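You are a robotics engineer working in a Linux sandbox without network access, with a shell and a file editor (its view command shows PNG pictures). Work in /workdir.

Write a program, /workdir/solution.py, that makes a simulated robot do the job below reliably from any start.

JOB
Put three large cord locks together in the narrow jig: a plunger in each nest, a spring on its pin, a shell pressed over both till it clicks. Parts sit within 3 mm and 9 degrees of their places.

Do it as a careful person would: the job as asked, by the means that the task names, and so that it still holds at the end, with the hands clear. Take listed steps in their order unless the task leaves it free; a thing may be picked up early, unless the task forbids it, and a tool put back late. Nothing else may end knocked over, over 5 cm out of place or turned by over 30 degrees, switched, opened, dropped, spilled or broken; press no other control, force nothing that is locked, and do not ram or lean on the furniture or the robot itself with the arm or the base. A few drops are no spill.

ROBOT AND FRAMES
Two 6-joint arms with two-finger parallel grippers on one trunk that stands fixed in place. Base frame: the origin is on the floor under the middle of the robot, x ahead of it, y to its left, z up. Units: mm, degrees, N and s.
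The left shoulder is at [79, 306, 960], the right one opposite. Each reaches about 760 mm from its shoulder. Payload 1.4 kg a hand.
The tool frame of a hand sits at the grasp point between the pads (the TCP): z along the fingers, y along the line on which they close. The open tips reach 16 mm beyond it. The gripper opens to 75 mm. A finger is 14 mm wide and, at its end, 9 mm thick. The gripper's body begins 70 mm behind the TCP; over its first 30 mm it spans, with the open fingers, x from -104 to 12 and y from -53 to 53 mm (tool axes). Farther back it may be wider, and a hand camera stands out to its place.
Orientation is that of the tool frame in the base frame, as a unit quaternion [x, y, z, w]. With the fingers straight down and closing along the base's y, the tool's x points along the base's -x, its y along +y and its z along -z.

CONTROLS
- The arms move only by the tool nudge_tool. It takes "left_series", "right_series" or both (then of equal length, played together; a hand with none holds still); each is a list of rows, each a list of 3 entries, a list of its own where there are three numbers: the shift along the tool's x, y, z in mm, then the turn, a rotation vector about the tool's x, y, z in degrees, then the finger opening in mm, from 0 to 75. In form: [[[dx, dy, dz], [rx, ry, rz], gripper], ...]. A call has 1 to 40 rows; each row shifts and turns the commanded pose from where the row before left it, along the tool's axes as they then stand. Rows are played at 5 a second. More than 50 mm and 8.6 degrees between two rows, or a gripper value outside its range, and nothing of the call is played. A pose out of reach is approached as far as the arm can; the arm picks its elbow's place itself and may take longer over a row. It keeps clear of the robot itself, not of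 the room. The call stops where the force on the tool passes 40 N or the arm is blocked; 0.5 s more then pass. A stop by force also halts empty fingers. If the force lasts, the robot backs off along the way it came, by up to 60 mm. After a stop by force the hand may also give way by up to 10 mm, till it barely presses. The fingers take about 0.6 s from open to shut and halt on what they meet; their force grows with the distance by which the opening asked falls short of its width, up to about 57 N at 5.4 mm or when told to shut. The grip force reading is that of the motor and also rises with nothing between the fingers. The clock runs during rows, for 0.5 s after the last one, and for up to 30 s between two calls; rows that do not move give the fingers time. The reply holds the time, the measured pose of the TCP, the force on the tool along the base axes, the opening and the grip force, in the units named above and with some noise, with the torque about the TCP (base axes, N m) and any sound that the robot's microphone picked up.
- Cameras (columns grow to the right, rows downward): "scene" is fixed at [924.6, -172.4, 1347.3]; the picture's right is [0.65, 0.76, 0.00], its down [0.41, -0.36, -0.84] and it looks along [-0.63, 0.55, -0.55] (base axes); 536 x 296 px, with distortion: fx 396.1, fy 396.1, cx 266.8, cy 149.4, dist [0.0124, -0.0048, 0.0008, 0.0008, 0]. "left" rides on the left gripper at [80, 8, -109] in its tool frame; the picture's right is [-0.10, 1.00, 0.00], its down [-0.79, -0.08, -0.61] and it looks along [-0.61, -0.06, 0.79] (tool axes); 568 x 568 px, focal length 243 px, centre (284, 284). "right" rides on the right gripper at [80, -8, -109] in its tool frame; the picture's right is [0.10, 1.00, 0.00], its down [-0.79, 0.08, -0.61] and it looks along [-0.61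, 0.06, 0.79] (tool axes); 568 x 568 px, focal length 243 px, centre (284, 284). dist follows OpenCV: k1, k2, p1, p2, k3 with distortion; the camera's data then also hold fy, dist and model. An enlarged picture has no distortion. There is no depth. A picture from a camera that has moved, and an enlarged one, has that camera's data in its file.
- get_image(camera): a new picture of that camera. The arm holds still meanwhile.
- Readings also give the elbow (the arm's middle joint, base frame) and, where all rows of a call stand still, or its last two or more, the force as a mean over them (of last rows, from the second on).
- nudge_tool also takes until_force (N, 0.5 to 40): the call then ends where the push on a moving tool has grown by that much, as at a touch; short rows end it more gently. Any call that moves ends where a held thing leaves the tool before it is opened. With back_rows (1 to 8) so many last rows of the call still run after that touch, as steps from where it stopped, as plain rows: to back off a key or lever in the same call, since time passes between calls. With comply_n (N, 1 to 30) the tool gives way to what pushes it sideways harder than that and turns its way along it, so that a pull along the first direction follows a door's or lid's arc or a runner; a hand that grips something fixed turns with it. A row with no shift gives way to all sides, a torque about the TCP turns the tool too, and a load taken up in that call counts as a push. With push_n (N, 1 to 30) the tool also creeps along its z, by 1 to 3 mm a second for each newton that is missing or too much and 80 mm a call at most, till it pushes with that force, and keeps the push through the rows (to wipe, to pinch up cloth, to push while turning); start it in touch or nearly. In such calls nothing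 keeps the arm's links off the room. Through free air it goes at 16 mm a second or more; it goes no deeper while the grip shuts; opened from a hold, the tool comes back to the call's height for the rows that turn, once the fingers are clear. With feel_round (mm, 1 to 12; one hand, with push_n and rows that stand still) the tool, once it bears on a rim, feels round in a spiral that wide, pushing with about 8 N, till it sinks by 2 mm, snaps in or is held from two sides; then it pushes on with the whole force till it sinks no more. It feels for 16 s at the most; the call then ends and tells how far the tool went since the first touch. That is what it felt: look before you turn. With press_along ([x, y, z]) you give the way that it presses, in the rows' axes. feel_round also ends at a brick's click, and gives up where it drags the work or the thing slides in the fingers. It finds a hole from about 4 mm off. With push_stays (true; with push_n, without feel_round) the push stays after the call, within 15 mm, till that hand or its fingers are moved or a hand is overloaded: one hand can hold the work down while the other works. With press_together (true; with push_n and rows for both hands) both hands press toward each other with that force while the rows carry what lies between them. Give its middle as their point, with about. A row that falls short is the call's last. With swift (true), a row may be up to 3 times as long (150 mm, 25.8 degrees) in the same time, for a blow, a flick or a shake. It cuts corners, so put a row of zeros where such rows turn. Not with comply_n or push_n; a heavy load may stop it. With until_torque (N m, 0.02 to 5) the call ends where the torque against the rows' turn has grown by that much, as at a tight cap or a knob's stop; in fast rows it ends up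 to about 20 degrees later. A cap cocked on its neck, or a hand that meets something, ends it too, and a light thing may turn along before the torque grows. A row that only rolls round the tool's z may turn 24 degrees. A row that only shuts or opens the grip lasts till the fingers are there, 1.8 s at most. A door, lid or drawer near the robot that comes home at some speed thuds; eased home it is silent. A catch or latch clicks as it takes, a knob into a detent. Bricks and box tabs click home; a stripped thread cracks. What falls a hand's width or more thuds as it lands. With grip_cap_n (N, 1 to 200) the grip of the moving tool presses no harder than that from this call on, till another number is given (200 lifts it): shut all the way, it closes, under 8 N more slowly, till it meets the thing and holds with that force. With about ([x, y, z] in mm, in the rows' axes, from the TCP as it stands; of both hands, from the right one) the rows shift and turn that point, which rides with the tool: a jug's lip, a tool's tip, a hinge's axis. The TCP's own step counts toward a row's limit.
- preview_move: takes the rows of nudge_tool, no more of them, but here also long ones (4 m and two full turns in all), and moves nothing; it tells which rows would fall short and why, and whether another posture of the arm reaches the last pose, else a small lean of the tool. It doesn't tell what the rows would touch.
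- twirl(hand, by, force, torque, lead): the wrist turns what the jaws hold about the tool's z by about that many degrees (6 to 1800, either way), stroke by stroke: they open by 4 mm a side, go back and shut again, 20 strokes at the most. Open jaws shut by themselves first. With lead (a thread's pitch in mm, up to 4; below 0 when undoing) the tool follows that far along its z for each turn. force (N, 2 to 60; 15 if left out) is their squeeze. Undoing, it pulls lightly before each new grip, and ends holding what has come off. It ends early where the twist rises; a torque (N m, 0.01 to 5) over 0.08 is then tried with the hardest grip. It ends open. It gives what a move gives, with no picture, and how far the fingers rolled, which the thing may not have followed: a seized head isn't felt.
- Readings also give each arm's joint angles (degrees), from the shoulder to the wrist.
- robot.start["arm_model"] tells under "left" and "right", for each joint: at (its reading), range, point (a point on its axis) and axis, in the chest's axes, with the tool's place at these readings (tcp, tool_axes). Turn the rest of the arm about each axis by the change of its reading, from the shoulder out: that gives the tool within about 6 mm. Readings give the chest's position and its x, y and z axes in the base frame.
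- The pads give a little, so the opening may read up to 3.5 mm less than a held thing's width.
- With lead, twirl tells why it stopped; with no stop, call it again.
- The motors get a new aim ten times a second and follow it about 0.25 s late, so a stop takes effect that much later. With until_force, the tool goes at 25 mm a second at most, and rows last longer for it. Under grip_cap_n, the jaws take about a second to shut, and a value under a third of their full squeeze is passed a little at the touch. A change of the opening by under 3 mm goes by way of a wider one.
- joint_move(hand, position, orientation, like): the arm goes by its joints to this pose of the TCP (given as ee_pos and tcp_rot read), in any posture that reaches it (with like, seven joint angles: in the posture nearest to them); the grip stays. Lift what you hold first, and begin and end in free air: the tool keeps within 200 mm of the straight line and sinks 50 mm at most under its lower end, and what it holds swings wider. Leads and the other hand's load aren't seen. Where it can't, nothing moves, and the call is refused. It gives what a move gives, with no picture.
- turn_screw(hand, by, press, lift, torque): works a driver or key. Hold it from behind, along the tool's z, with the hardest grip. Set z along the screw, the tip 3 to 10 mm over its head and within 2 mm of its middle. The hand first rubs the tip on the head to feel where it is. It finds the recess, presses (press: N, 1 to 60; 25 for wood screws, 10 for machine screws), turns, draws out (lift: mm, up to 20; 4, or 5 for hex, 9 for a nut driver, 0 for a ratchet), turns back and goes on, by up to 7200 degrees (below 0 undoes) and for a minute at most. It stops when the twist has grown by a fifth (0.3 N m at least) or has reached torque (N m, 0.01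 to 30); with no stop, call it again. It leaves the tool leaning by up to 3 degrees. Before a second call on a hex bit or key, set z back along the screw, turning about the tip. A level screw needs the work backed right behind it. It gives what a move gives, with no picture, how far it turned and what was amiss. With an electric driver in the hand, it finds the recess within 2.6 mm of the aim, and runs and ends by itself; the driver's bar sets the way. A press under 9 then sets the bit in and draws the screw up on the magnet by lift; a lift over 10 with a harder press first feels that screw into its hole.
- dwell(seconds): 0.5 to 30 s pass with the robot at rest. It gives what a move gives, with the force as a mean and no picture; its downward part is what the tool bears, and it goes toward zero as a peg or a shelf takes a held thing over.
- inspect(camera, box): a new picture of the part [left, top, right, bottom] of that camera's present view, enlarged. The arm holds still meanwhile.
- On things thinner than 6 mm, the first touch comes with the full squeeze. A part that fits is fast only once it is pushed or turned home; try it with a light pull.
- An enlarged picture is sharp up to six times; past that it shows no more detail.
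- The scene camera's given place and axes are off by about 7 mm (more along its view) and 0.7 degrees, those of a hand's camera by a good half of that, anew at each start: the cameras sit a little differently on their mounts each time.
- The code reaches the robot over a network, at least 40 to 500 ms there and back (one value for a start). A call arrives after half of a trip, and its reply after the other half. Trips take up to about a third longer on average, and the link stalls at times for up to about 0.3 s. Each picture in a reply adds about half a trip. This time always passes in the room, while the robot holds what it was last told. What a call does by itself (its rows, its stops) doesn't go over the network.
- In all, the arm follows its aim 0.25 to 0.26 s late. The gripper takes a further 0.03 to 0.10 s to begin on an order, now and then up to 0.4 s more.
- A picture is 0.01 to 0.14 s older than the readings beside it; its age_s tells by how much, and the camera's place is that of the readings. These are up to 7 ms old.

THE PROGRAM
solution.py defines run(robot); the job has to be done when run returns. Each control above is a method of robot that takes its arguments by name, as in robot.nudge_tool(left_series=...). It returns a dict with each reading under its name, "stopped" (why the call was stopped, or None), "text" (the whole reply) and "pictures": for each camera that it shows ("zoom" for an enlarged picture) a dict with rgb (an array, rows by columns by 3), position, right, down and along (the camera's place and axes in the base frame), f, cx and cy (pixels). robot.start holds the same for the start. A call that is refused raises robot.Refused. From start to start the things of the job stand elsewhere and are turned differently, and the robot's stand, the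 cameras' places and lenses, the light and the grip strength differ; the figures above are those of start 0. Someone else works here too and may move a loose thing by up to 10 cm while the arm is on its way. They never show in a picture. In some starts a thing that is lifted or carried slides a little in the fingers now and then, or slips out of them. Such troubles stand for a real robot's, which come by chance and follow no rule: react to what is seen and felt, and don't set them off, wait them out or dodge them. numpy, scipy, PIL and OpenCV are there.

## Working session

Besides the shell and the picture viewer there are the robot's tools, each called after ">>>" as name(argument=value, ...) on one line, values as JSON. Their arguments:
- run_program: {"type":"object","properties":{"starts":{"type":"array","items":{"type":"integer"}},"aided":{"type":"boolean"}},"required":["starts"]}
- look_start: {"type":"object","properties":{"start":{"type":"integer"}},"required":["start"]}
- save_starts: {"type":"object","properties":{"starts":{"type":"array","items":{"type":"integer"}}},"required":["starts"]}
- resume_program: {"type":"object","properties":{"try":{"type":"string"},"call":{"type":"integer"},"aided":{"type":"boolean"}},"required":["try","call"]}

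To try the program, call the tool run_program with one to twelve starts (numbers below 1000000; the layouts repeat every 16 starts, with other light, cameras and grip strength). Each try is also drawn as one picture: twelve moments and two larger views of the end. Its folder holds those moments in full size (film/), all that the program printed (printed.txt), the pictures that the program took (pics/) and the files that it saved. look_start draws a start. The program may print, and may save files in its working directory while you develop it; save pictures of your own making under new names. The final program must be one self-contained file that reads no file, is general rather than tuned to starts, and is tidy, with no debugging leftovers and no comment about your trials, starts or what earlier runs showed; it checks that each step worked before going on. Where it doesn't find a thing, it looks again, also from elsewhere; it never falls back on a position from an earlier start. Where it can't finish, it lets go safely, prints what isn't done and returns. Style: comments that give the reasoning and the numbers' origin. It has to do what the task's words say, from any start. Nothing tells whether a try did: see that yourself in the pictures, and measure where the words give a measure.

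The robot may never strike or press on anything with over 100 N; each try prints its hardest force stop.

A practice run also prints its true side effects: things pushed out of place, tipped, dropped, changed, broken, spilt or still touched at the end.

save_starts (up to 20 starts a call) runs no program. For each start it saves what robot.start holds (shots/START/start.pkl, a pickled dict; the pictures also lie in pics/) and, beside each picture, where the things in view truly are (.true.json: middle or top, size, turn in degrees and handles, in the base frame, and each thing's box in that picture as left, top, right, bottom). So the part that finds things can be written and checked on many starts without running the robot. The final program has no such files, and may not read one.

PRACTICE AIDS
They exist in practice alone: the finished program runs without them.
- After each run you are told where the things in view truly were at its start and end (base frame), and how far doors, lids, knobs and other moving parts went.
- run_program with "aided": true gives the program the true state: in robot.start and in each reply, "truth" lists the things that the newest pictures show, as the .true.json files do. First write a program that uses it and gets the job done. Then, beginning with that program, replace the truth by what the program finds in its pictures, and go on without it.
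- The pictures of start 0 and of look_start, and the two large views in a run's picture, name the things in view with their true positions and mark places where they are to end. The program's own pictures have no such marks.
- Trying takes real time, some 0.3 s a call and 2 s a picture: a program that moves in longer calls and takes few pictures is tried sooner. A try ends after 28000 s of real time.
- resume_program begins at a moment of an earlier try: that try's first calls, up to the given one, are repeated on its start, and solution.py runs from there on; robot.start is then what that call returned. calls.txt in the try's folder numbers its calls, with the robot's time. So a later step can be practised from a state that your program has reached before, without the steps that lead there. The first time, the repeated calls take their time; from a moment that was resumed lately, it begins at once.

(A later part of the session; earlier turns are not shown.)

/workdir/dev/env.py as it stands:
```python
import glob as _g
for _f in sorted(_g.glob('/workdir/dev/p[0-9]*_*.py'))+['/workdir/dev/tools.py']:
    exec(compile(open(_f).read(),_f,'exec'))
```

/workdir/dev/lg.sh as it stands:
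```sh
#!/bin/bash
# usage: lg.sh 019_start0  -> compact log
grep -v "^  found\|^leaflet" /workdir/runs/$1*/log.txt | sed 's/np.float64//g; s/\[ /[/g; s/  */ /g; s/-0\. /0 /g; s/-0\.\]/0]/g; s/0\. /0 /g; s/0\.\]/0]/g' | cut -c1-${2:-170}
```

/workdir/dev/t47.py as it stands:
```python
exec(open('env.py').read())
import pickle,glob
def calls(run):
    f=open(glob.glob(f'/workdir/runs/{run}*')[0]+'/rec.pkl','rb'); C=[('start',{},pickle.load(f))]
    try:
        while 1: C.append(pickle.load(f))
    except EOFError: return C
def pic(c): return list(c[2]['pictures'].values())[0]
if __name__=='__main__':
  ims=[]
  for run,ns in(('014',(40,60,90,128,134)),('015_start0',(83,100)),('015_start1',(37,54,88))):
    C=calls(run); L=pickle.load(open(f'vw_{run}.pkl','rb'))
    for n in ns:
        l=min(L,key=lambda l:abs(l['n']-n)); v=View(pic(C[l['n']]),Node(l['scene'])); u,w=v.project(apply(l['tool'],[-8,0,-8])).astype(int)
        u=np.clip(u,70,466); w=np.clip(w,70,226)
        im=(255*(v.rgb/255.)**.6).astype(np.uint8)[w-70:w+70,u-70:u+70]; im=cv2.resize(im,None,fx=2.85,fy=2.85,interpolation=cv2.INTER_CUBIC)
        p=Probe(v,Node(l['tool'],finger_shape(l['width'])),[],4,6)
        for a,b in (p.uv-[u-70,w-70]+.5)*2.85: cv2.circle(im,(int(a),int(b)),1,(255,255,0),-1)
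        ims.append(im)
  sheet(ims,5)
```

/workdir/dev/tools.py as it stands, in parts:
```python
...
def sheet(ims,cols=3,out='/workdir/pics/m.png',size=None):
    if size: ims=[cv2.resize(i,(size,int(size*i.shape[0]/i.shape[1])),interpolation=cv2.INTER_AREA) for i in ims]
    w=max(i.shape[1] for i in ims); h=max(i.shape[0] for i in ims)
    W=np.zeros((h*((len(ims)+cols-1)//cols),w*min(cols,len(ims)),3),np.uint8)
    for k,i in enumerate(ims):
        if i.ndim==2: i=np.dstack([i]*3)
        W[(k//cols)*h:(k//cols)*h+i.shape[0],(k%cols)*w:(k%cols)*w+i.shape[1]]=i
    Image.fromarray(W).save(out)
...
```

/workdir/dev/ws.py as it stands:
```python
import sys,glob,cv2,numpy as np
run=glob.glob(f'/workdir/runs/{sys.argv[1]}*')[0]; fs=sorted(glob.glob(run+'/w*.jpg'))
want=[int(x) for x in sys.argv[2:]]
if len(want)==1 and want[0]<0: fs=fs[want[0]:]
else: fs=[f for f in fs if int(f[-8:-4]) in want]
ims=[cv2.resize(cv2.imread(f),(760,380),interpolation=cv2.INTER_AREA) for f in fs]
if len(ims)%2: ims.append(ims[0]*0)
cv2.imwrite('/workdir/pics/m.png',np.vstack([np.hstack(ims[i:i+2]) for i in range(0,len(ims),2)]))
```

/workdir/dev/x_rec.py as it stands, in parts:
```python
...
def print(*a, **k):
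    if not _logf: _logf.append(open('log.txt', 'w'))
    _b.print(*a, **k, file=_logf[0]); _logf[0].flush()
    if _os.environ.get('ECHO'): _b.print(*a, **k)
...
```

```bash
cd /workdir; dev/lg.sh 019_start0 | tail -22 | grep watch; python - <<'E'
import pickle
f=open('/workdir/runs/019_start0/rec.pkl','rb'); s=pickle.load(f); n=0; keys=set(s)
base=None
while True:
    try: nm,k,r=pickle.load(f)
    except EOFError: break
    n+=1
    if nm=='nudge_tool':
        heads=[l for l in r['text'].split('\n') if not l.startswith(('left','right','time','chest'))]
        if heads: print(n,heads)
        keys|=set(r)
print(keys)
E
tail -30 runs/019_start0/calls.txt | cut -c1-150 | grep -v inspect; python dev/ws.py 019_start0 -6;  dev/lg.sh 019_start1 | tail -12
```

```text
 watch 144 0.91 0.97 0.00 1.00 1.00 0.96 0.99 | tool [0.1 -0.2 0 ] [0 0 0] | plunger [0 -0.1 0 ] [0.2 0 0.4] | shell [-0.1 0 0.1] [0 -0.1 0 ]
 watch 147 0.91 0.96 0.00 1.00 1.00 0.96 0.98 | tool [-0.1 0.1 0.1] [0 0 0] | plunger [0 0 0] [0 0 0.2] | shell [0 0 0] [-0.1 0 0 ]
 watch 150 0.89 0.96 0.00 - 1.00 0.96 0.98 | tool [-0.1 -0.6 0 ] [0 0 0] | plunger [0 0 0] [0.1 0 0.2] | shell [-0.1 0 0 ] [0 0 0]
 watch 153 0.89 0.94 0.00 - 0.98 0.98 0.96 | tool [0.2 -0.2 0.5] [0 0 0] | plunger [0 0.1 0 ] [0.1 0 -0.2] | shell [0 0 0] [0 -0.2 0 ]
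 watch 156 0.88 0.95 0.00 - 0.99 0.98 1.00 | tool [-0.2 0.4 0.1] [0 0 0] | plunger [0 0.1 0 ] [0.1 0 0 ] | shell [0 0 0.1] [0 -0.1 0 ]
 watch 159 0.89 0.96 0.00 - 1.00 0.97 1.00 | tool [0.1 0.8 0.6] [0 -0.1 0.1] | plunger [0 0.1 0 ] [0 0 -0.4] | shell [0 0 0] [0 0.1 0 ]
 watch 162 0.87 0.94 0.00 - - 0.99 1.00 | tool [0 0.5 1. ] [0 -0.1 0.1] | plunger [0 0 0] [0 0 0] | shell [0.1 0 -0.2] [0 0.3 0 ]
 watch 165 0.86 0.94 0.00 - - 0.98 1.00 | tool [0.7 0.7 1.8] [0.1 -0.2 0.1] | plunger [0 0 0] [0 0 0] | shell [0 0 0] [0 0.1 0 ]
 watch 168 0.84 0.94 0.00 - - 0.98 1.00 | tool [0.5 0.7 2. ] [0.1 -0.3 0.1] | plunger [0 0 0] [0 0 0] | shell [0.1 0 -0.1] [0 0.3 0 ]
 watch 171 0.86 0.94 0.00 - - 0.99 1.00 | tool [0.1 -0.1 0.9] [0 -0.1 0 ] | plunger [0 0 0] [0 0 0] | shell [0 0 0] [0 0.3 0 ]
 watch 176 0.88 0.99 0.58 0.00 0.00 - - 0.96 1.00 | tool [-1.2 -0.6 -1.9] [-0.1 0.3 0.1] | plunger [0 0 0] [0 0 0] | spring [0 0 0] [0 0 0] | shell [-2.8 -1.5 -4.4] [1. -
{"right joints allow a turn about the tool's z of", 'left_tcp_rot', 'left_ft_torque', 'chest position', 'right_ee_pos', 'right_mean force', 'right_ft_force', 'left_ee_pos', 'right_ft_torque', 'arm_model', 'left_width', 'text', 'left_elbow', 'left_grip_force', 'time', 'left_mean force', "left joints allow a turn about the tool's z of", 'right_width', 'pictures', 'right_grip_force', 'right_elbow', 'left_joint angles', 'right_tcp_rot', 'stopped', 'right_joint angles', 'left_ft_force', 'chest axes'}
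148 229.6 s nudge_tool
151 232.8 s nudge_tool
154 236.2 s nudge_tool
157 239.5 s nudge_tool
160 243.0 s nudge_tool
163 246.0 s nudge_tool
166 249.4 s nudge_tool
169 252.9 s nudge_tool
172 256.6 s nudge_tool
173 259.0 s nudge_tool
174 262.1 s nudge_tool
 watch 44 - 0.98 0.92 1.00 0.84 | tool [0.4 0.6 -0.3] [0 0 0] | plunger [0.2 0 -0.4] [-0.3 0.1 -0.3]
 fix left 0.93 [1.8 3.1 -1.1] [-0.1 0.4 0.2]
 watch 48 0.94 0.92 0.96 1.00 0.92 | tool [0.5 0.2 -0.9] [-0.2 0.3 0 ] | plunger [-0.1 0 0.3] [0 -0.2 0 ]
 watch 51 0.94 0.89 0.91 1.00 0.95 | tool [-0.4 0.2 -0.1] [0 0.1 0 ] | plunger [-0.2 0 0.2] [0 0 0]
 miss [1.3 -0.9 -1.8 -0.5 -0.3 -0.1] was 13.1 F [-2.5, 0.5, 2.5]
 watch 54 0.95 0.89 0.92 1.00 0.95 | tool [0 0.4 -0.3] [0 0 0] | plunger [-0.1 0 0.1] [0 -0.1 0 ]
 miss [-0.6 -0.3 -0.5 -0.1 0 0.1] was 2.2 F [-3.9, 1.1, 2.4]
 watch 57 0.94 0.88 0.85 1.00 0.94 | tool [0.1 -0.4 1.1] [0 0 0] | plunger [0 0 -0.1] [0 -0.2 0 ]
 miss [1.2 0 3.7 0 -0.2 0.1] was 10.0 F [-0.9, 1.1, 10.0]
 watch 60 0.93 0.87 0.91 1.00 0.93 | tool [-0.1 0.4 0.3] [0 0 0] | plunger [0 0 -0.1] [0 0.1 0 ]
 miss [0.8 0.2 3. 0 0.1 0.1] was 3.8 F [-11.0, 3.6, 12.2]
END Mishap('the hand did not settle')
```

View /workdir/runs/019_start0/film.png

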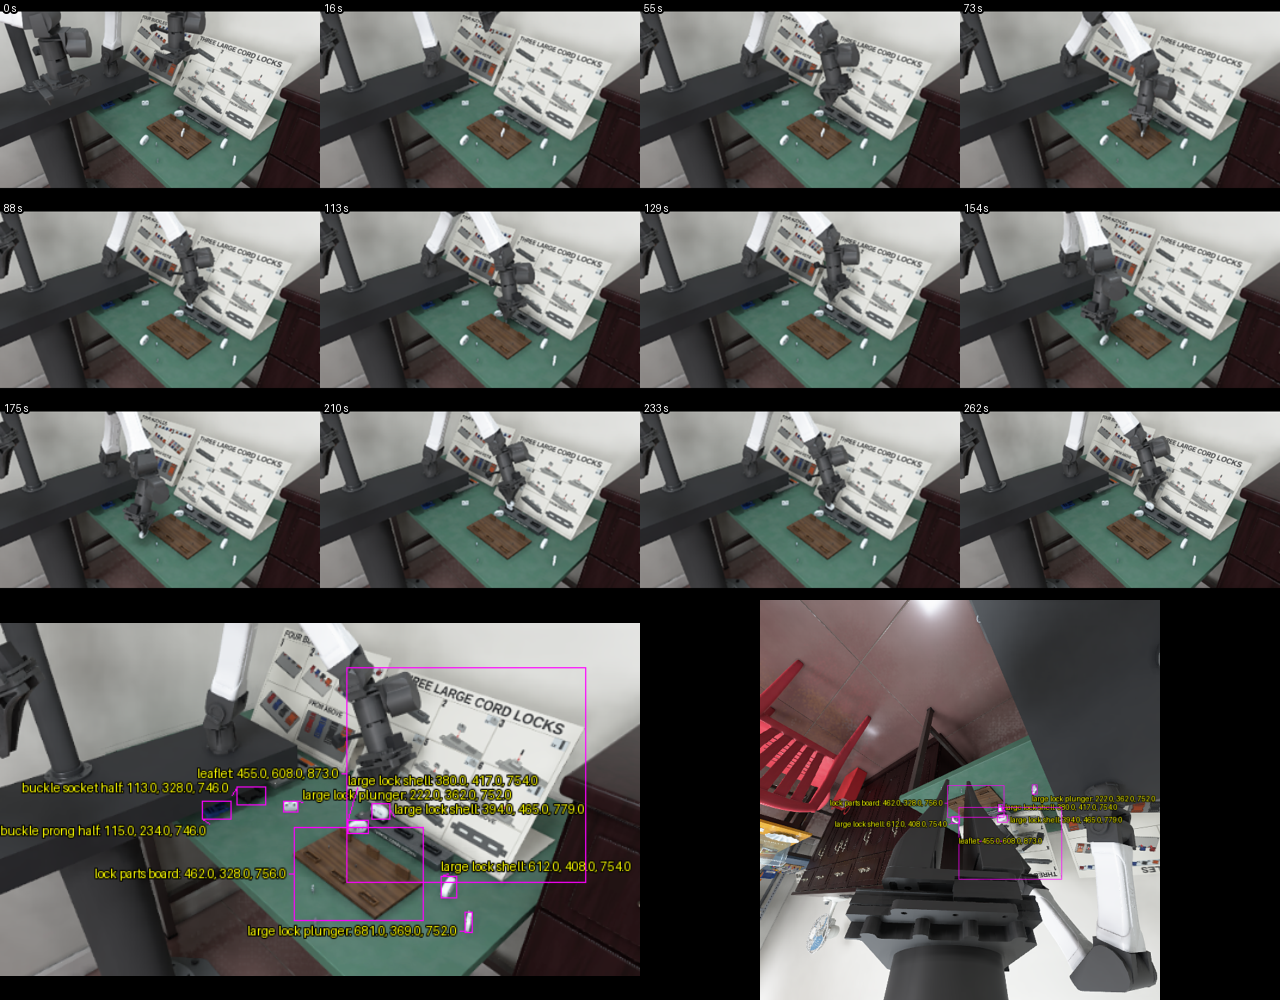

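```bash
cd /workdir/dev; cat > t50.py <<'E'
exec(open('t47.py').read().split("if __name__")[0])
C=calls('019_start0'); ims=[]
for n in(150,156,171,176):
    a=pic(C[n-1])['rgb']; b=pic(C[n])['rgb']
    ims+=[cv2.resize(a[90:490,84:484],(500,500),interpolation=cv2.INTER_CUBIC)]
for n in(150,156,171,176):
    b=pic(C[n])['rgb']; ims+=[cv2.resize(b[80:240,188:348],(500,500),interpolation=cv2.INTER_CUBIC)]
sheet(ims,4)
E
python t50.py; ls ../pics | head -40
```

```text
all_scene.png
m.png
m0.png
m1.png
m2.png
m8.png
```

View /workdir/pics/m.png

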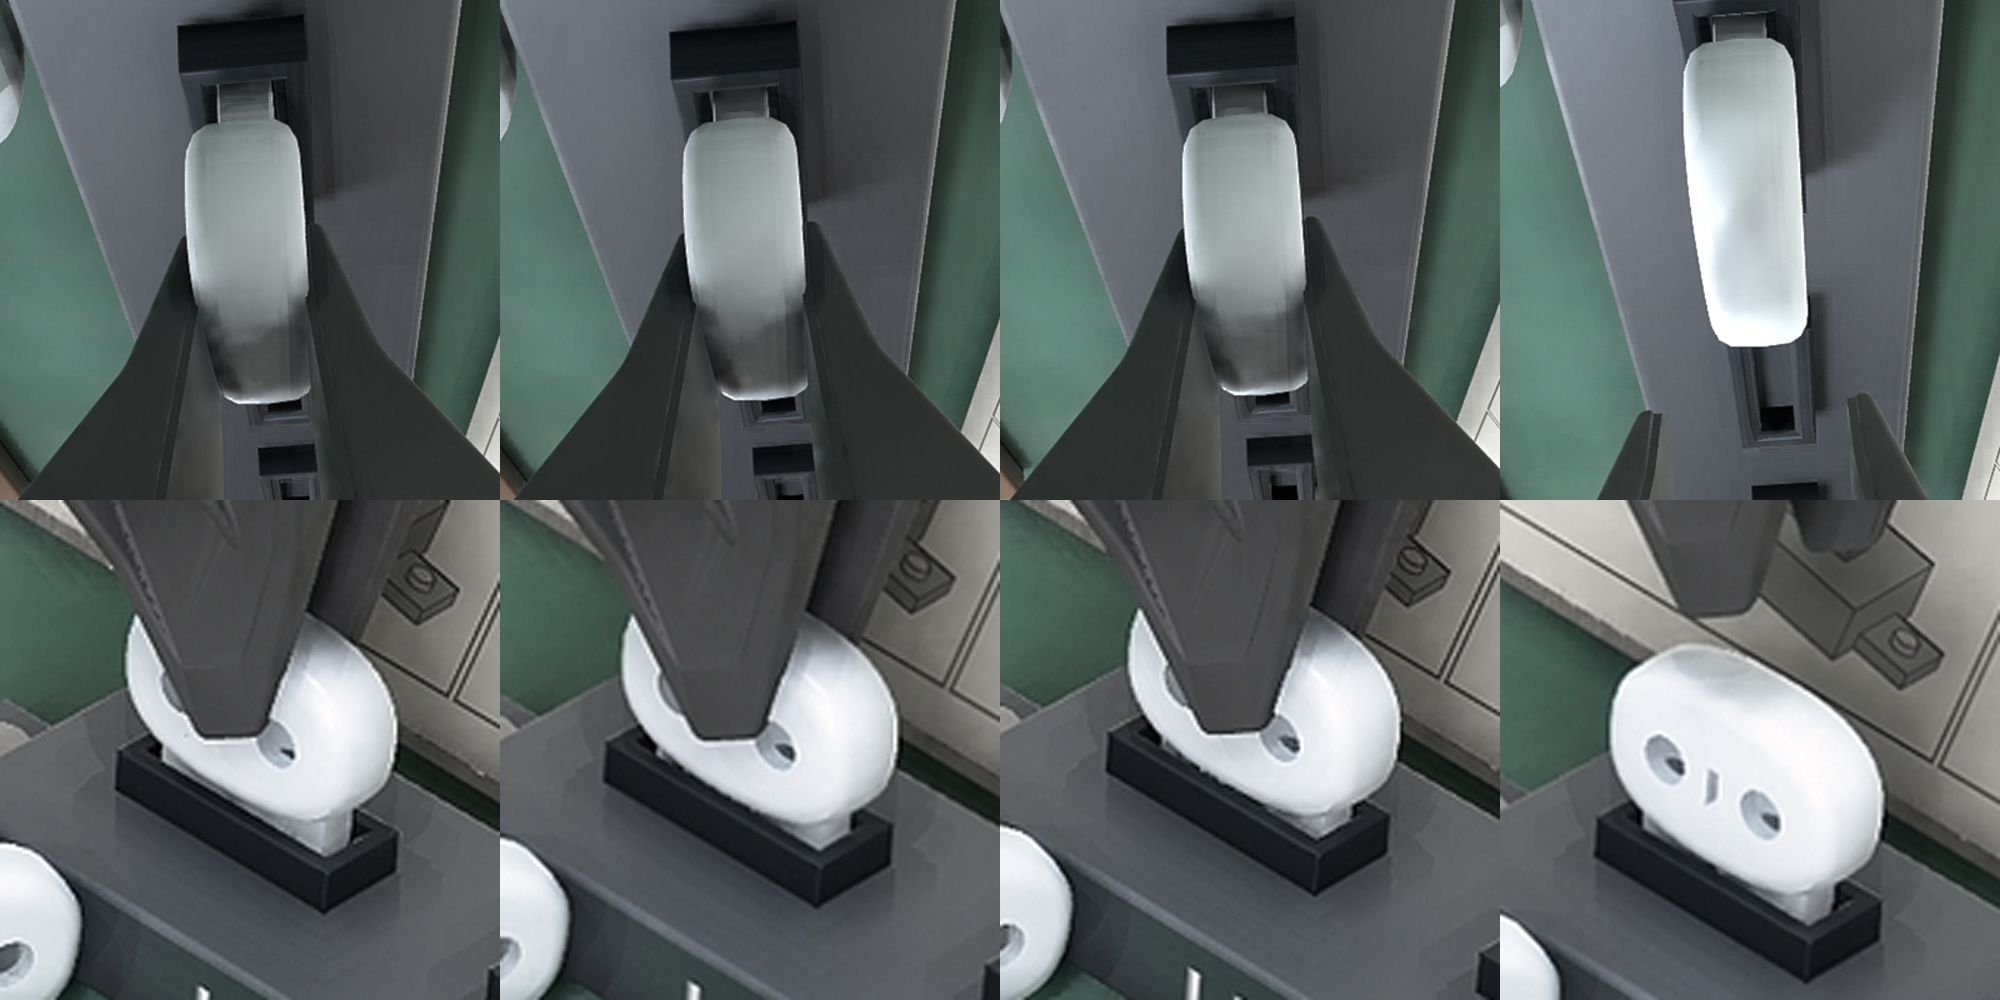

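```bash
cd /workdir; ls dev; wc -l dev/p[0-9]*_*.py dev/x_*.py; ls runs
```

```text
bench.pkl
c1.pkl
c2.pkl
c4.pkl
c5.pkl
c7.pkl
cal1.py
cal2.py
cal3.py
cal4.py
cal5.py
cal6.py
cal7.py
e1.py
e10.py
e11.py
e2.py
e3.py
e4.py
e4b.py
e4base.py
e5.py
e6.py
e7.py
e8.py
e9.py
env.py
jigs.pkl
lg.sh
lib0.py
mk.sh
mont.py
mv_014.pkl
mv_015_start0.pkl
mv_015_start1.pkl
o0.txt
o8.txt
old
old2
old3
old4
p1_geom.py
p2_shape.py
p3_models.py
p4_fit.py
p5_kin.py
p6_arm.py
p7_space.py
p8_find.py
p90_plan.py
p91_bench.py
p92_job.py
prof
t1.py
t10.py
t11.py
t12.py
t13.py
t14.py
t2.py
t20.py
t21.py
t22.py
t23.py
t24.py
t3.py
t30.py
t31.py
t32.py
t33.py
t34.py
t35.py
t36.py
t4.py
t40.py
t41.py
t42.py
t43.py
t44.py
t45.py
t46.py
t47.py
t48.py
t49.py
t5.py
t50.py
t6.py
t7.py
t8.py
t9.py
tools.py
truth.pkl
vw_014.pkl
vw_015_start0.pkl
vw_015_start1.pkl
ws.py
x_bot.py
x_bot_down.py
x_exp.py
x_rec.py
    92 dev/p1_geom.py
    88 dev/p2_shape.py
   198 dev/p3_models.py
   330 dev/p4_fit.py
    96 dev/p5_kin.py
   236 dev/p6_arm.py
   130 dev/p7_space.py
   222 dev/p8_find.py
   125 dev/p90_plan.py
   225 dev/p91_bench.py
   213 dev/p92_job.py
    51 dev/x_bot.py
     5 dev/x_bot_down.py
    22 dev/x_exp.py
    53 dev/x_rec.py
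  2086 total
002_start0
003_start16
004_start0
005_start6
006_start0
007_start0
008_start0
008_start32
009_start0
010_start0
011_start1
011_start7
012_start0
012_start10
012_start11
012_start12
012_start13
012_start2
012_start3
012_start4
012_start5
012_start6
012_start8
012_start9
013_start14
013_start15
014_start0
015_start0
015_start1
016_start0
016_start1
017_start16
017_start3
018_start19
018_start3
019_start0
019_start1
```

```bash
cd /workdir/dev; cat p1_geom.py p2_shape.py p3_models.py
```

```text
import copy
import functools

import cv2
import numpy as np
from scipy.linalg import block_diag
from scipy.spatial import ConvexHull
from scipy.spatial.transform import Rotation

# ----------------------------------------------------------------------------
# Geometry. Poses are 4 x 4 matrices, lengths mm, angles radians unless named deg.
# ----------------------------------------------------------------------------
X, Y, Z = np.eye(3)
DEG = np.pi / 180


def norm(v):
    return float(np.linalg.norm(v))


def unit(v):
    v = np.asarray(v, float)
    return v / np.maximum(np.linalg.norm(v, axis=-1, keepdims=True), 1e-12)


def rot(v):
    """Rotation matrix of a rotation vector."""
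    return cv2.Rodrigues(np.array(v, float))[0]


def rotvec(R):
    return Rotation.from_matrix(R).as_rotvec()


def pose(R=None, p=(0, 0, 0)):
    T = np.eye(4)
    if R is not None:
        T[:3, :3] = R
    T[:3, 3] = p
    return T


def shift(*p):
    return pose(None, p[0] if len(p) == 1 else p)


def inv(T):
    return pose(T[:3, :3].T, -T[:3, :3].T @ T[:3, 3])


def apply(T, points):
    return np.asarray(points, float) @ T[:3, :3].T + T[:3, 3]


def nudged(T, d):
    """T shifted by d[:3] and turned about its own origin by d[3:], in the outer axes."""
    return pose(rot(d[3:]) @ T[:3, :3], T[:3, 3] + d[:3])


def gap(A, B):
    """The d for which nudged(B, d) is A."""
    return np.r_[A[:3, 3] - B[:3, 3], rotvec(A[:3, :3] @ B[:3, :3].T)]


def screw(axis, point, by):
    R = rot(axis * by)
    return pose(R, point - R @ point)


def skew(v):
    return np.array([[0, -v[2], v[1]], [v[2], 0, -v[0]], [-v[1], v[0], 0.0]])


def angle(a, b):
    return float(np.arccos(np.clip(unit(a) @ unit(b), -1, 1)))


def swing(a, b):
    """The least rotation that takes direction a to direction b."""
    return rot(unit(np.cross(a, b)) * angle(a, b))


def heading(v):
    return float(np.arctan2(v[1], v[0]))


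def box(x, y, z):
    """Corners of a box; each side is a (low, high) pair or a half width."""
    sides = [s if np.ndim(s) else (-s, s) for s in (x, y, z)]
    return np.array([[a, b, c] for a in sides[0] for b in sides[1] for c in sides[2]], float)


class Shape:
    """What a thing looks like: its edges, and the convex solids that can hide edges."""

    def __init__(self):
        self.edges = np.zeros((0, 4, 3))      # two ends and the normals of the two faces
        self.sharp = np.zeros(0, bool)        # seen also where both faces look at the camera
        self.bright = np.zeros(0, bool)       # as an outline, brighter than what is behind it
        self.owner = np.zeros(0, int)         # the solid that cannot hide this edge
        self.solids, self.balls = [], []      # each solid's planes, and a ball that holds it
        self.cuts = []                        # boxes cut out of the first solid's edges
        self.corners = np.zeros((0, 3))

    def _add(self, edges, sharp, bright, owner):
        n = len(edges)
        self.edges = np.concatenate([self.edges, edges])
        self.sharp = np.r_[self.sharp, np.broadcast_to(sharp, n)]
        self.bright = np.r_[self.bright, np.full(n, bright)]
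        self.owner = np.r_[self.owner, np.full(n, owner)]

    def solid(self, points, edges=True, hides=True, crease=50, bright=False):
        points = np.asarray(points, float)
        hull = ConvexHull(points)
        self.corners = np.r_[self.corners, points[hull.vertices]]
        if hides:
            self.solids.append(np.unique(hull.equations.round(5), axis=0))
            middle = (points.min(0) + points.max(0)) / 2
            self.balls.append((middle, np.linalg.norm(points - middle, axis=1).max()))
        if edges:
            face, side = np.nonzero(hull.neighbors > np.arange(len(hull.neighbors))[:, None])
            n0, n1 = hull.equations[face, :3], hull.equations[hull.neighbors[face, side], :3]
            ends = [points[hull.simplices[face, (side + k) % 3]] for k in (1, 2)]
            cos = (n0 * n1).sum(1)
            real = cos < 0.99999
            self._add(np.stack([*ends, n0, n1], 1)[real], cos[real] < np.cos(crease * DEG),
                      bright, len(self.solids) - 1 if hides else -1)
        return self

    def line(self, points, facing, owner=-1):
        """A sharp edge along a polyline, seen from the side that `facing` points to."""
        p = np.asarray(points, float)
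        n = np.broadcast_to(unit(facing), p[1:].shape)
        self._add(np.stack([p[:-1], p[1:], n, n], 1), True, False, owner)
        return self

    def probe(self, *args):
        return Probe(*args)

    def hides(self, points, eye, margin=-0.15, owner=None):
        """Which points lie behind or inside a solid (grown by margin), seen from eye."""
        hidden = np.zeros(len(points), bool)
        rays = unit(points - eye)
        for k, (planes, (middle, radius)) in enumerate(zip(self.solids, self.balls)):
            near = (middle - eye) @ (middle - eye) - (rays @ (middle - eye)) ** 2 < (radius + 1) ** 2
            if owner is not None:
                near &= owner != k
            if not near.any():
                continue
            at_point = points[near] @ planes[:, :3].T + planes[:, 3] - margin
            at_eye = planes[:, :3] @ eye + planes[:, 3] - margin
            with np.errstate(divide='ignore', invalid='ignore'):
                t = at_point / (at_point - at_eye)
            enter = np.where(at_point > 0, np.where(at_eye > 0, 2, t), 0).max(1)
            leave = np.where((at_point <= 0) & (at_eye > 0), t, 1).min(1)
            hidden[near] |= enter < leave
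        return hidden

    def samples(self, eye, step):
        """Points on the edges seen from eye, with directions and outward normals (or zeros)."""
        a, b, n0, n1 = self.edges.transpose(1, 0, 2)
        sight = unit(eye - (a + b) / 2)
        f0, f1 = (n0 * sight).sum(1), (n1 * sight).sum(1)
        outline = f0 * f1 < 0
        # A crease next to a face that is seen nearly edge-on cannot be told from the outline.
        seen = outline | (self.sharp & (np.minimum(f0, f1) > 0.12))
        a, d = a[seen], (b - a)[seen]
        ends = np.cumsum(np.linalg.norm(np.cross(d, sight[seen]), axis=1))
        at = np.arange(step / 2, ends[-1] if len(ends) else 0, step)
        i = np.searchsorted(ends, at)
        starts = np.r_[0, ends][i]
        points = a[i] + d[i] * ((at - starts) / (ends[i] - starts))[:, None]
        out = ((n0 + n1) * (outline & self.bright)[:, None])[seen][i]
        owner = self.owner[seen][i]
        keep = ~self.hides(points, eye, owner=owner)
        for low, high in self.cuts:
            keep &= ~((points > low) & (points < high)).all(1)
        return points[keep], unit(d[i])[keep], out[keep]


# ----------------------------------------------------------------------------
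# The things. All sizes were measured from enlarged pictures.
# A part's frame: origin in its middle, x along its length, z up as it sits in the jig.
# The jig's and the board's: origin on the table, x along the length.
# ----------------------------------------------------------------------------
TABLE = 740.0
NEST_PITCH, NEST_FLOOR, NEST_RIM = 68.5, 16.8, 24.1
BOARD_TOP = 9.0
PLUNGER_HALF = np.array([15.33, 3.12, 11.4])
SHELL_HALF = np.array([20.83, 6.48, 14.04])
SPRING_HALF = np.array([2.6, 2.6, 8.4])
NOTCH_FLOOR, PIN_TIP = 3.34, 12.95
MOUTH = 15.8, 3.5
FINGER_TIP = 16.0


def rectangle(a, b, z, x=0.0):
    return [[x - a, -b, z], [x + a, -b, z], [x + a, b, z], [x - a, b, z], [x - a, -b, z]]


def oval(a, b, power, y, count=40):
    t = (np.arange(count) + 0.5) * 2 * np.pi / count
    r = (np.abs(np.cos(t)) ** power + np.abs(np.sin(t)) ** power) ** (-1 / power)
    return np.c_[a * r * np.cos(t), np.full(count, y), b * r * np.sin(t)]


def hole(x, y, z, radius):
    t = np.linspace(0, 2 * np.pi, 17)
    return np.c_[x + radius * np.cos(t), np.full(17, y), z + radius * np.sin(t)]


def disc(radius, z, count=12, x=0.0, y=0.0):
    t = np.arange(count) * 2 * np.pi / count
    return np.c_[x + radius * np.cos(t), y + radius * np.sin(t), np.full(count, z)]


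def jig_shape(detail=True):
    shape = Shape().solid(box(105.1, 26.0, (0, NEST_FLOOR)))
    # The foot of the bar lies in its own soft shadow, which would pull the fit outward.
    shape.cuts = [([-106, -27, -1], [106, 27, 0.5])]
    for side in (-1, 1):
        shape.solid(box((side * 105.1, side * 127.4), 12, (0, 3.6)))
    for x in NEST_PITCH * np.arange(-1, 2):
        shape.solid(box((x - 19.65, x + 19.65), 7.18, (NEST_FLOOR, NEST_RIM)), hides=not detail)
        if detail:
            shape.line(rectangle(17.1, 4.94, NEST_RIM, x), Z).line(rectangle(15.8, 3.5, 22.5, x), Z)
            for side in (-1, 1):
                for (a, b), (c, d) in ((((-19.65, 19.65), (3.5, 7.18)), ((-19.65, 19.65), (4.94, 7.18))),
                                       (((15.8, 19.65), (-7.18, 7.18)), ((17.1, 19.65), (-7.18, 7.18)))):
                    shape.solid(np.r_[box(a, b, (NEST_FLOOR, 22.5)), box(c, d, (NEST_FLOOR, NEST_RIM))]
                                * [side, side, 1] + [x, 0, 0], edges=False)
    return shape


# The board's holders as boxes: for shells, springs and plungers.
BOARD_HOLDERS = [((x - a, x + a), (y - b, y + b), (BOARD_TOP, top)) for x in (-75.4, 0, 75.4)
                 for a, y, b, top in ((14.4, 46.5, 3.0, 30.5), (1.2, 2.0, 1.2, 16.5), (18.6, -43.5, 5.7, 14.9))]


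def board_shape():
    shape = Shape().solid(box(110, 64, (0.8, BOARD_TOP)))
    for k, holder in enumerate(BOARD_HOLDERS):
        if k % 3 != 1:
            shape.solid(box(*holder))
    return shape


def plunger_shape():
    a, h, b = PLUNGER_HALF
    notch = 3.36
    shape = Shape().solid(np.concatenate([oval(a - inset, b - inset, 5.2, side * y, 48) for side in (-1, 1)
                                          for y, inset in ((h, 0.58), (h - 0.58, 0))]),
                          crease=180, bright=True, hides=False)
    shape.cuts = [([-notch + 0.1, -5, 10], [notch - 0.1, -1.6, 12]), ([-notch + 0.1, 1.6, 10], [notch - 0.1, 5, 12])]
    shape.solid(box(a - 2, h - 0.1, (2 - b, NOTCH_FLOOR)), edges=False)
    for side in (-1, 1):
        shape.solid(np.r_[box((side * notch, side * 10), h - 0.1, (2 - b, b - 0.4)),
                          box((side * notch, side * (a - 1)), h - 0.1, (4 - b, b - 4))], edges=False)
        y = side * h
        shape.line(hole(-8.71, y, 4.24, 3.83), side * Y).line(hole(8.71, y, 4.24, 3.83), side * Y)
        shape.line([[-notch, y, b - 0.5], [-notch, y, NOTCH_FLOOR], [notch, y, NOTCH_FLOOR],
                    [notch, y, b - 0.5]], side * Y)
        shape.line([[side * notch, 0.5 - h, b], [side * notch, h - 0.5, b]], Z)
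    return shape.solid(np.r_[disc(1.37, NOTCH_FLOOR), disc(1.37, 10.9), disc(0.58, PIN_TIP)], crease=180)


def shell_shape():
    a, h, b = SHELL_HALF
    rings = ((h, 2.94), (5.44, 0.94), (3.48, 0))
    shape = Shape().solid(np.concatenate([oval(a - inset, b - inset, 2.63, side * y)
                                          for side in (-1, 1) for y, inset in rings]), crease=180, bright=True)
    for side in (-1, 1):
        y = side * h
        shape.line(hole(-8.73, y, 0, 3.68), side * Y, 0).line(hole(8.73, y, 0, 3.68), side * Y, 0)
        shape.line([[-0.9, y, -3.55], [0.9, y, -3.55], [0.9, y, 2.6], [-0.9, y, 2.6], [-0.9, y, -3.55]],
                   side * Y, 0)
    # The mouth follows the rounded underside.
    x = np.linspace(-MOUTH[0], MOUTH[0], 9)
    lip = np.c_[x, np.full(9, MOUTH[1]), -b * (1 - np.abs(x / a) ** 2.63) ** (1 / 2.63)]
    rim = np.r_[lip, lip[::-1] * [1, -1, 1], lip[:1]]
    for ends in zip(rim, rim[1:]):
        shape.line(ends, np.mean(ends, 0) * [0.035, 0.04, 0] - Z, 0)
    return shape


# A finger's cross-sections in the tool frame, y counted from the pad's face.
FINGER = np.array([[(5.4, 3.7, -50), (7.2, 22.9, -50), (-63.1, 23.2, -50), (-63.8, 4.7, -50)],
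                   [(4.0, 0.5, -12.8), (6.8, 7.65, -12.8), (-30.1, 7.8, -12.8), (-29.8, 0.67, -12.8)],
                   [(5.2, 0, 16), (5.95, 2.76, 16), (-5.0, 2.3, 16), (-5.2, -0.13, 16)]])


def finger_shape(width):
    shape = Shape()
    for side in (-1, 1):
        root, knee, tip = (FINGER + Y * width / 2) * [1, side, 1]
        shape.solid(np.r_[root, knee], crease=180).solid(np.r_[knee, tip], crease=180)
    shape.cuts = [([-200, -200, -200], [200, 200, -25]), ([-200, -200, -13.2], [200, 200, -12.4])]
    return shape


def hand_shape(width):
    """The fingers with the gripper's body behind them, for what they hide."""
    shape = finger_shape(width)
    for side in (-1, 1):
        shape.solid(box((-70, 8), side * (width / 2 + np.array([0, 27])), (-75, -49)), edges=False)
    return shape.solid(box((-104, 12), 56, (-110, -62)), edges=False).solid(
        box((-80, -8), 36, (-260, -100)), edges=False)


class Coil(Shape):
    """A spring has no outline of its own: it is fitted as a cylinder to the patch of its wires."""

    def probe(self, view, body, *rest):
        # The patch's border is only good to 0.6 mm: both sides must keep pulling.
        return Probe(view.wires(body.T), body, *rest, soft=0.6)


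def leaflet_shape():
    """An A3 sheet that leans back by 30 degrees on a stand."""
    sheet = [[-210, -96.5, 0], [-210, 55, 264], [210, 55, 264], [210, -96.5, 0], [-210, -96.5, 0]]
    return Shape().solid(np.r_[sheet, box(210, 96.5, (0, 0))], edges=False).line(sheet, [0, -0.87, 0.5], 0)


def block(x, y, z):
    return Shape().solid(box(x, y, z), edges=False)


JIG, JIG_PLAIN, BOARD, LEAFLET = jig_shape(), jig_shape(False), board_shape(), leaflet_shape()
# The jig is screwed to the bench, so the bench's own things are given in the jig's frame:
# the mat, the part of it that belongs to this job, the sideboard and the next work place.
MAT = (-700, 280), (-320, 400)
WORK = (-310, 280), (-320, 200)
SIDEBOARD = (290, 800), (-97, 900), (0, 306)
NEXT_PLACE = (-700, -315), (-320, 100), (0, 45)
NEXT_LEAFLET = shift(-487, 192, 0)
# The robot's cross bar and mast, in the base frame.
CROSS_BAR = (-165, 165), (-430, 430), (785, 850)
MAST = (-35, 35), (-35, 35), (850, 1600)


class Kind:
    """A kind of part.

    rests: how it can lie on a level surface: the turn from upright, and the yaws that differ.
    twins: the turns that leave it looking the same.
    grips: the axis that the fingers close along, the point that they aim at, and a cost.
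    bite: how far the fingertips reach beyond that point.
    squeeze: by how many mm the fingers are asked to shut further than the part is thick.
    seat: the height of its middle over the table when it is in its place.
    drop: how far above that place it is let go.
    """

    def __init__(self, name, shape, half, rests, twins, grips, bite, squeeze, seat, drop=0.0):
        self.name, self.shape, self.half, self.grips = name, shape, half, grips
        self.rests = [(rot(turn * DEG), span * DEG) for turn, span in rests]
        self.twins = np.array([pose(R) for R in twins])
        self.bite, self.squeeze, self.seat, self.drop = bite, squeeze, seat, drop

    def height(self, R):
        """Of its middle over the surface that it rests on."""
        return float(-(self.shape.corners @ R[2]).min())


HALF_TURN = [np.eye(3), rot(Z * np.pi)]
PLUNGER = Kind('plunger', plunger_shape(), PLUNGER_HALF, [(0 * X, 180), (90 * X, 360), (90 * Y, 360)], HALF_TURN,
               [(Y, 5.5 * Z, 0.0), (X, 3 * Z, 1.5)] + [(a * Z, b * 8.5 * X, 4.0) for a in (-1, 1) for b in (-1, 1)],
               bite=4.0, squeeze=3.0, seat=NEST_FLOOR + PLUNGER_HALF[2] + 0.6)
SPRING = Kind('spring', Coil().solid(np.r_[disc(2.6, -8.4, 24), disc(2.6, 8.4, 24)], hides=False, crease=180,
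                                     bright=True), SPRING_HALF, [(0 * X, 1), (90 * X, 180)],
              [rot(X * end) @ rot(Z * yaw) for end in (0, np.pi) for yaw in np.arange(0, 360, 10) * DEG],
              [(Y, 5.2 * Z, 0.0)], bite=3.0, squeeze=3.2, seat=PLUNGER.seat + NOTCH_FLOOR + SPRING_HALF[2],
              drop=3.0)
SHELL = Kind('shell', shell_shape(), SHELL_HALF, [(0 * X, 180), (90 * X, 360), (180 * X, 180)], HALF_TURN,
             [(Y, 3 * Z, 0.0), (X, 0 * Z, 1.5), (Z, 0 * Z, 2.0), (-Z, 0 * Z, 2.0)],
             bite=6.0, squeeze=6.0, seat=PLUNGER.seat + 11)
KINDS = PLUNGER, SPRING, SHELL
```

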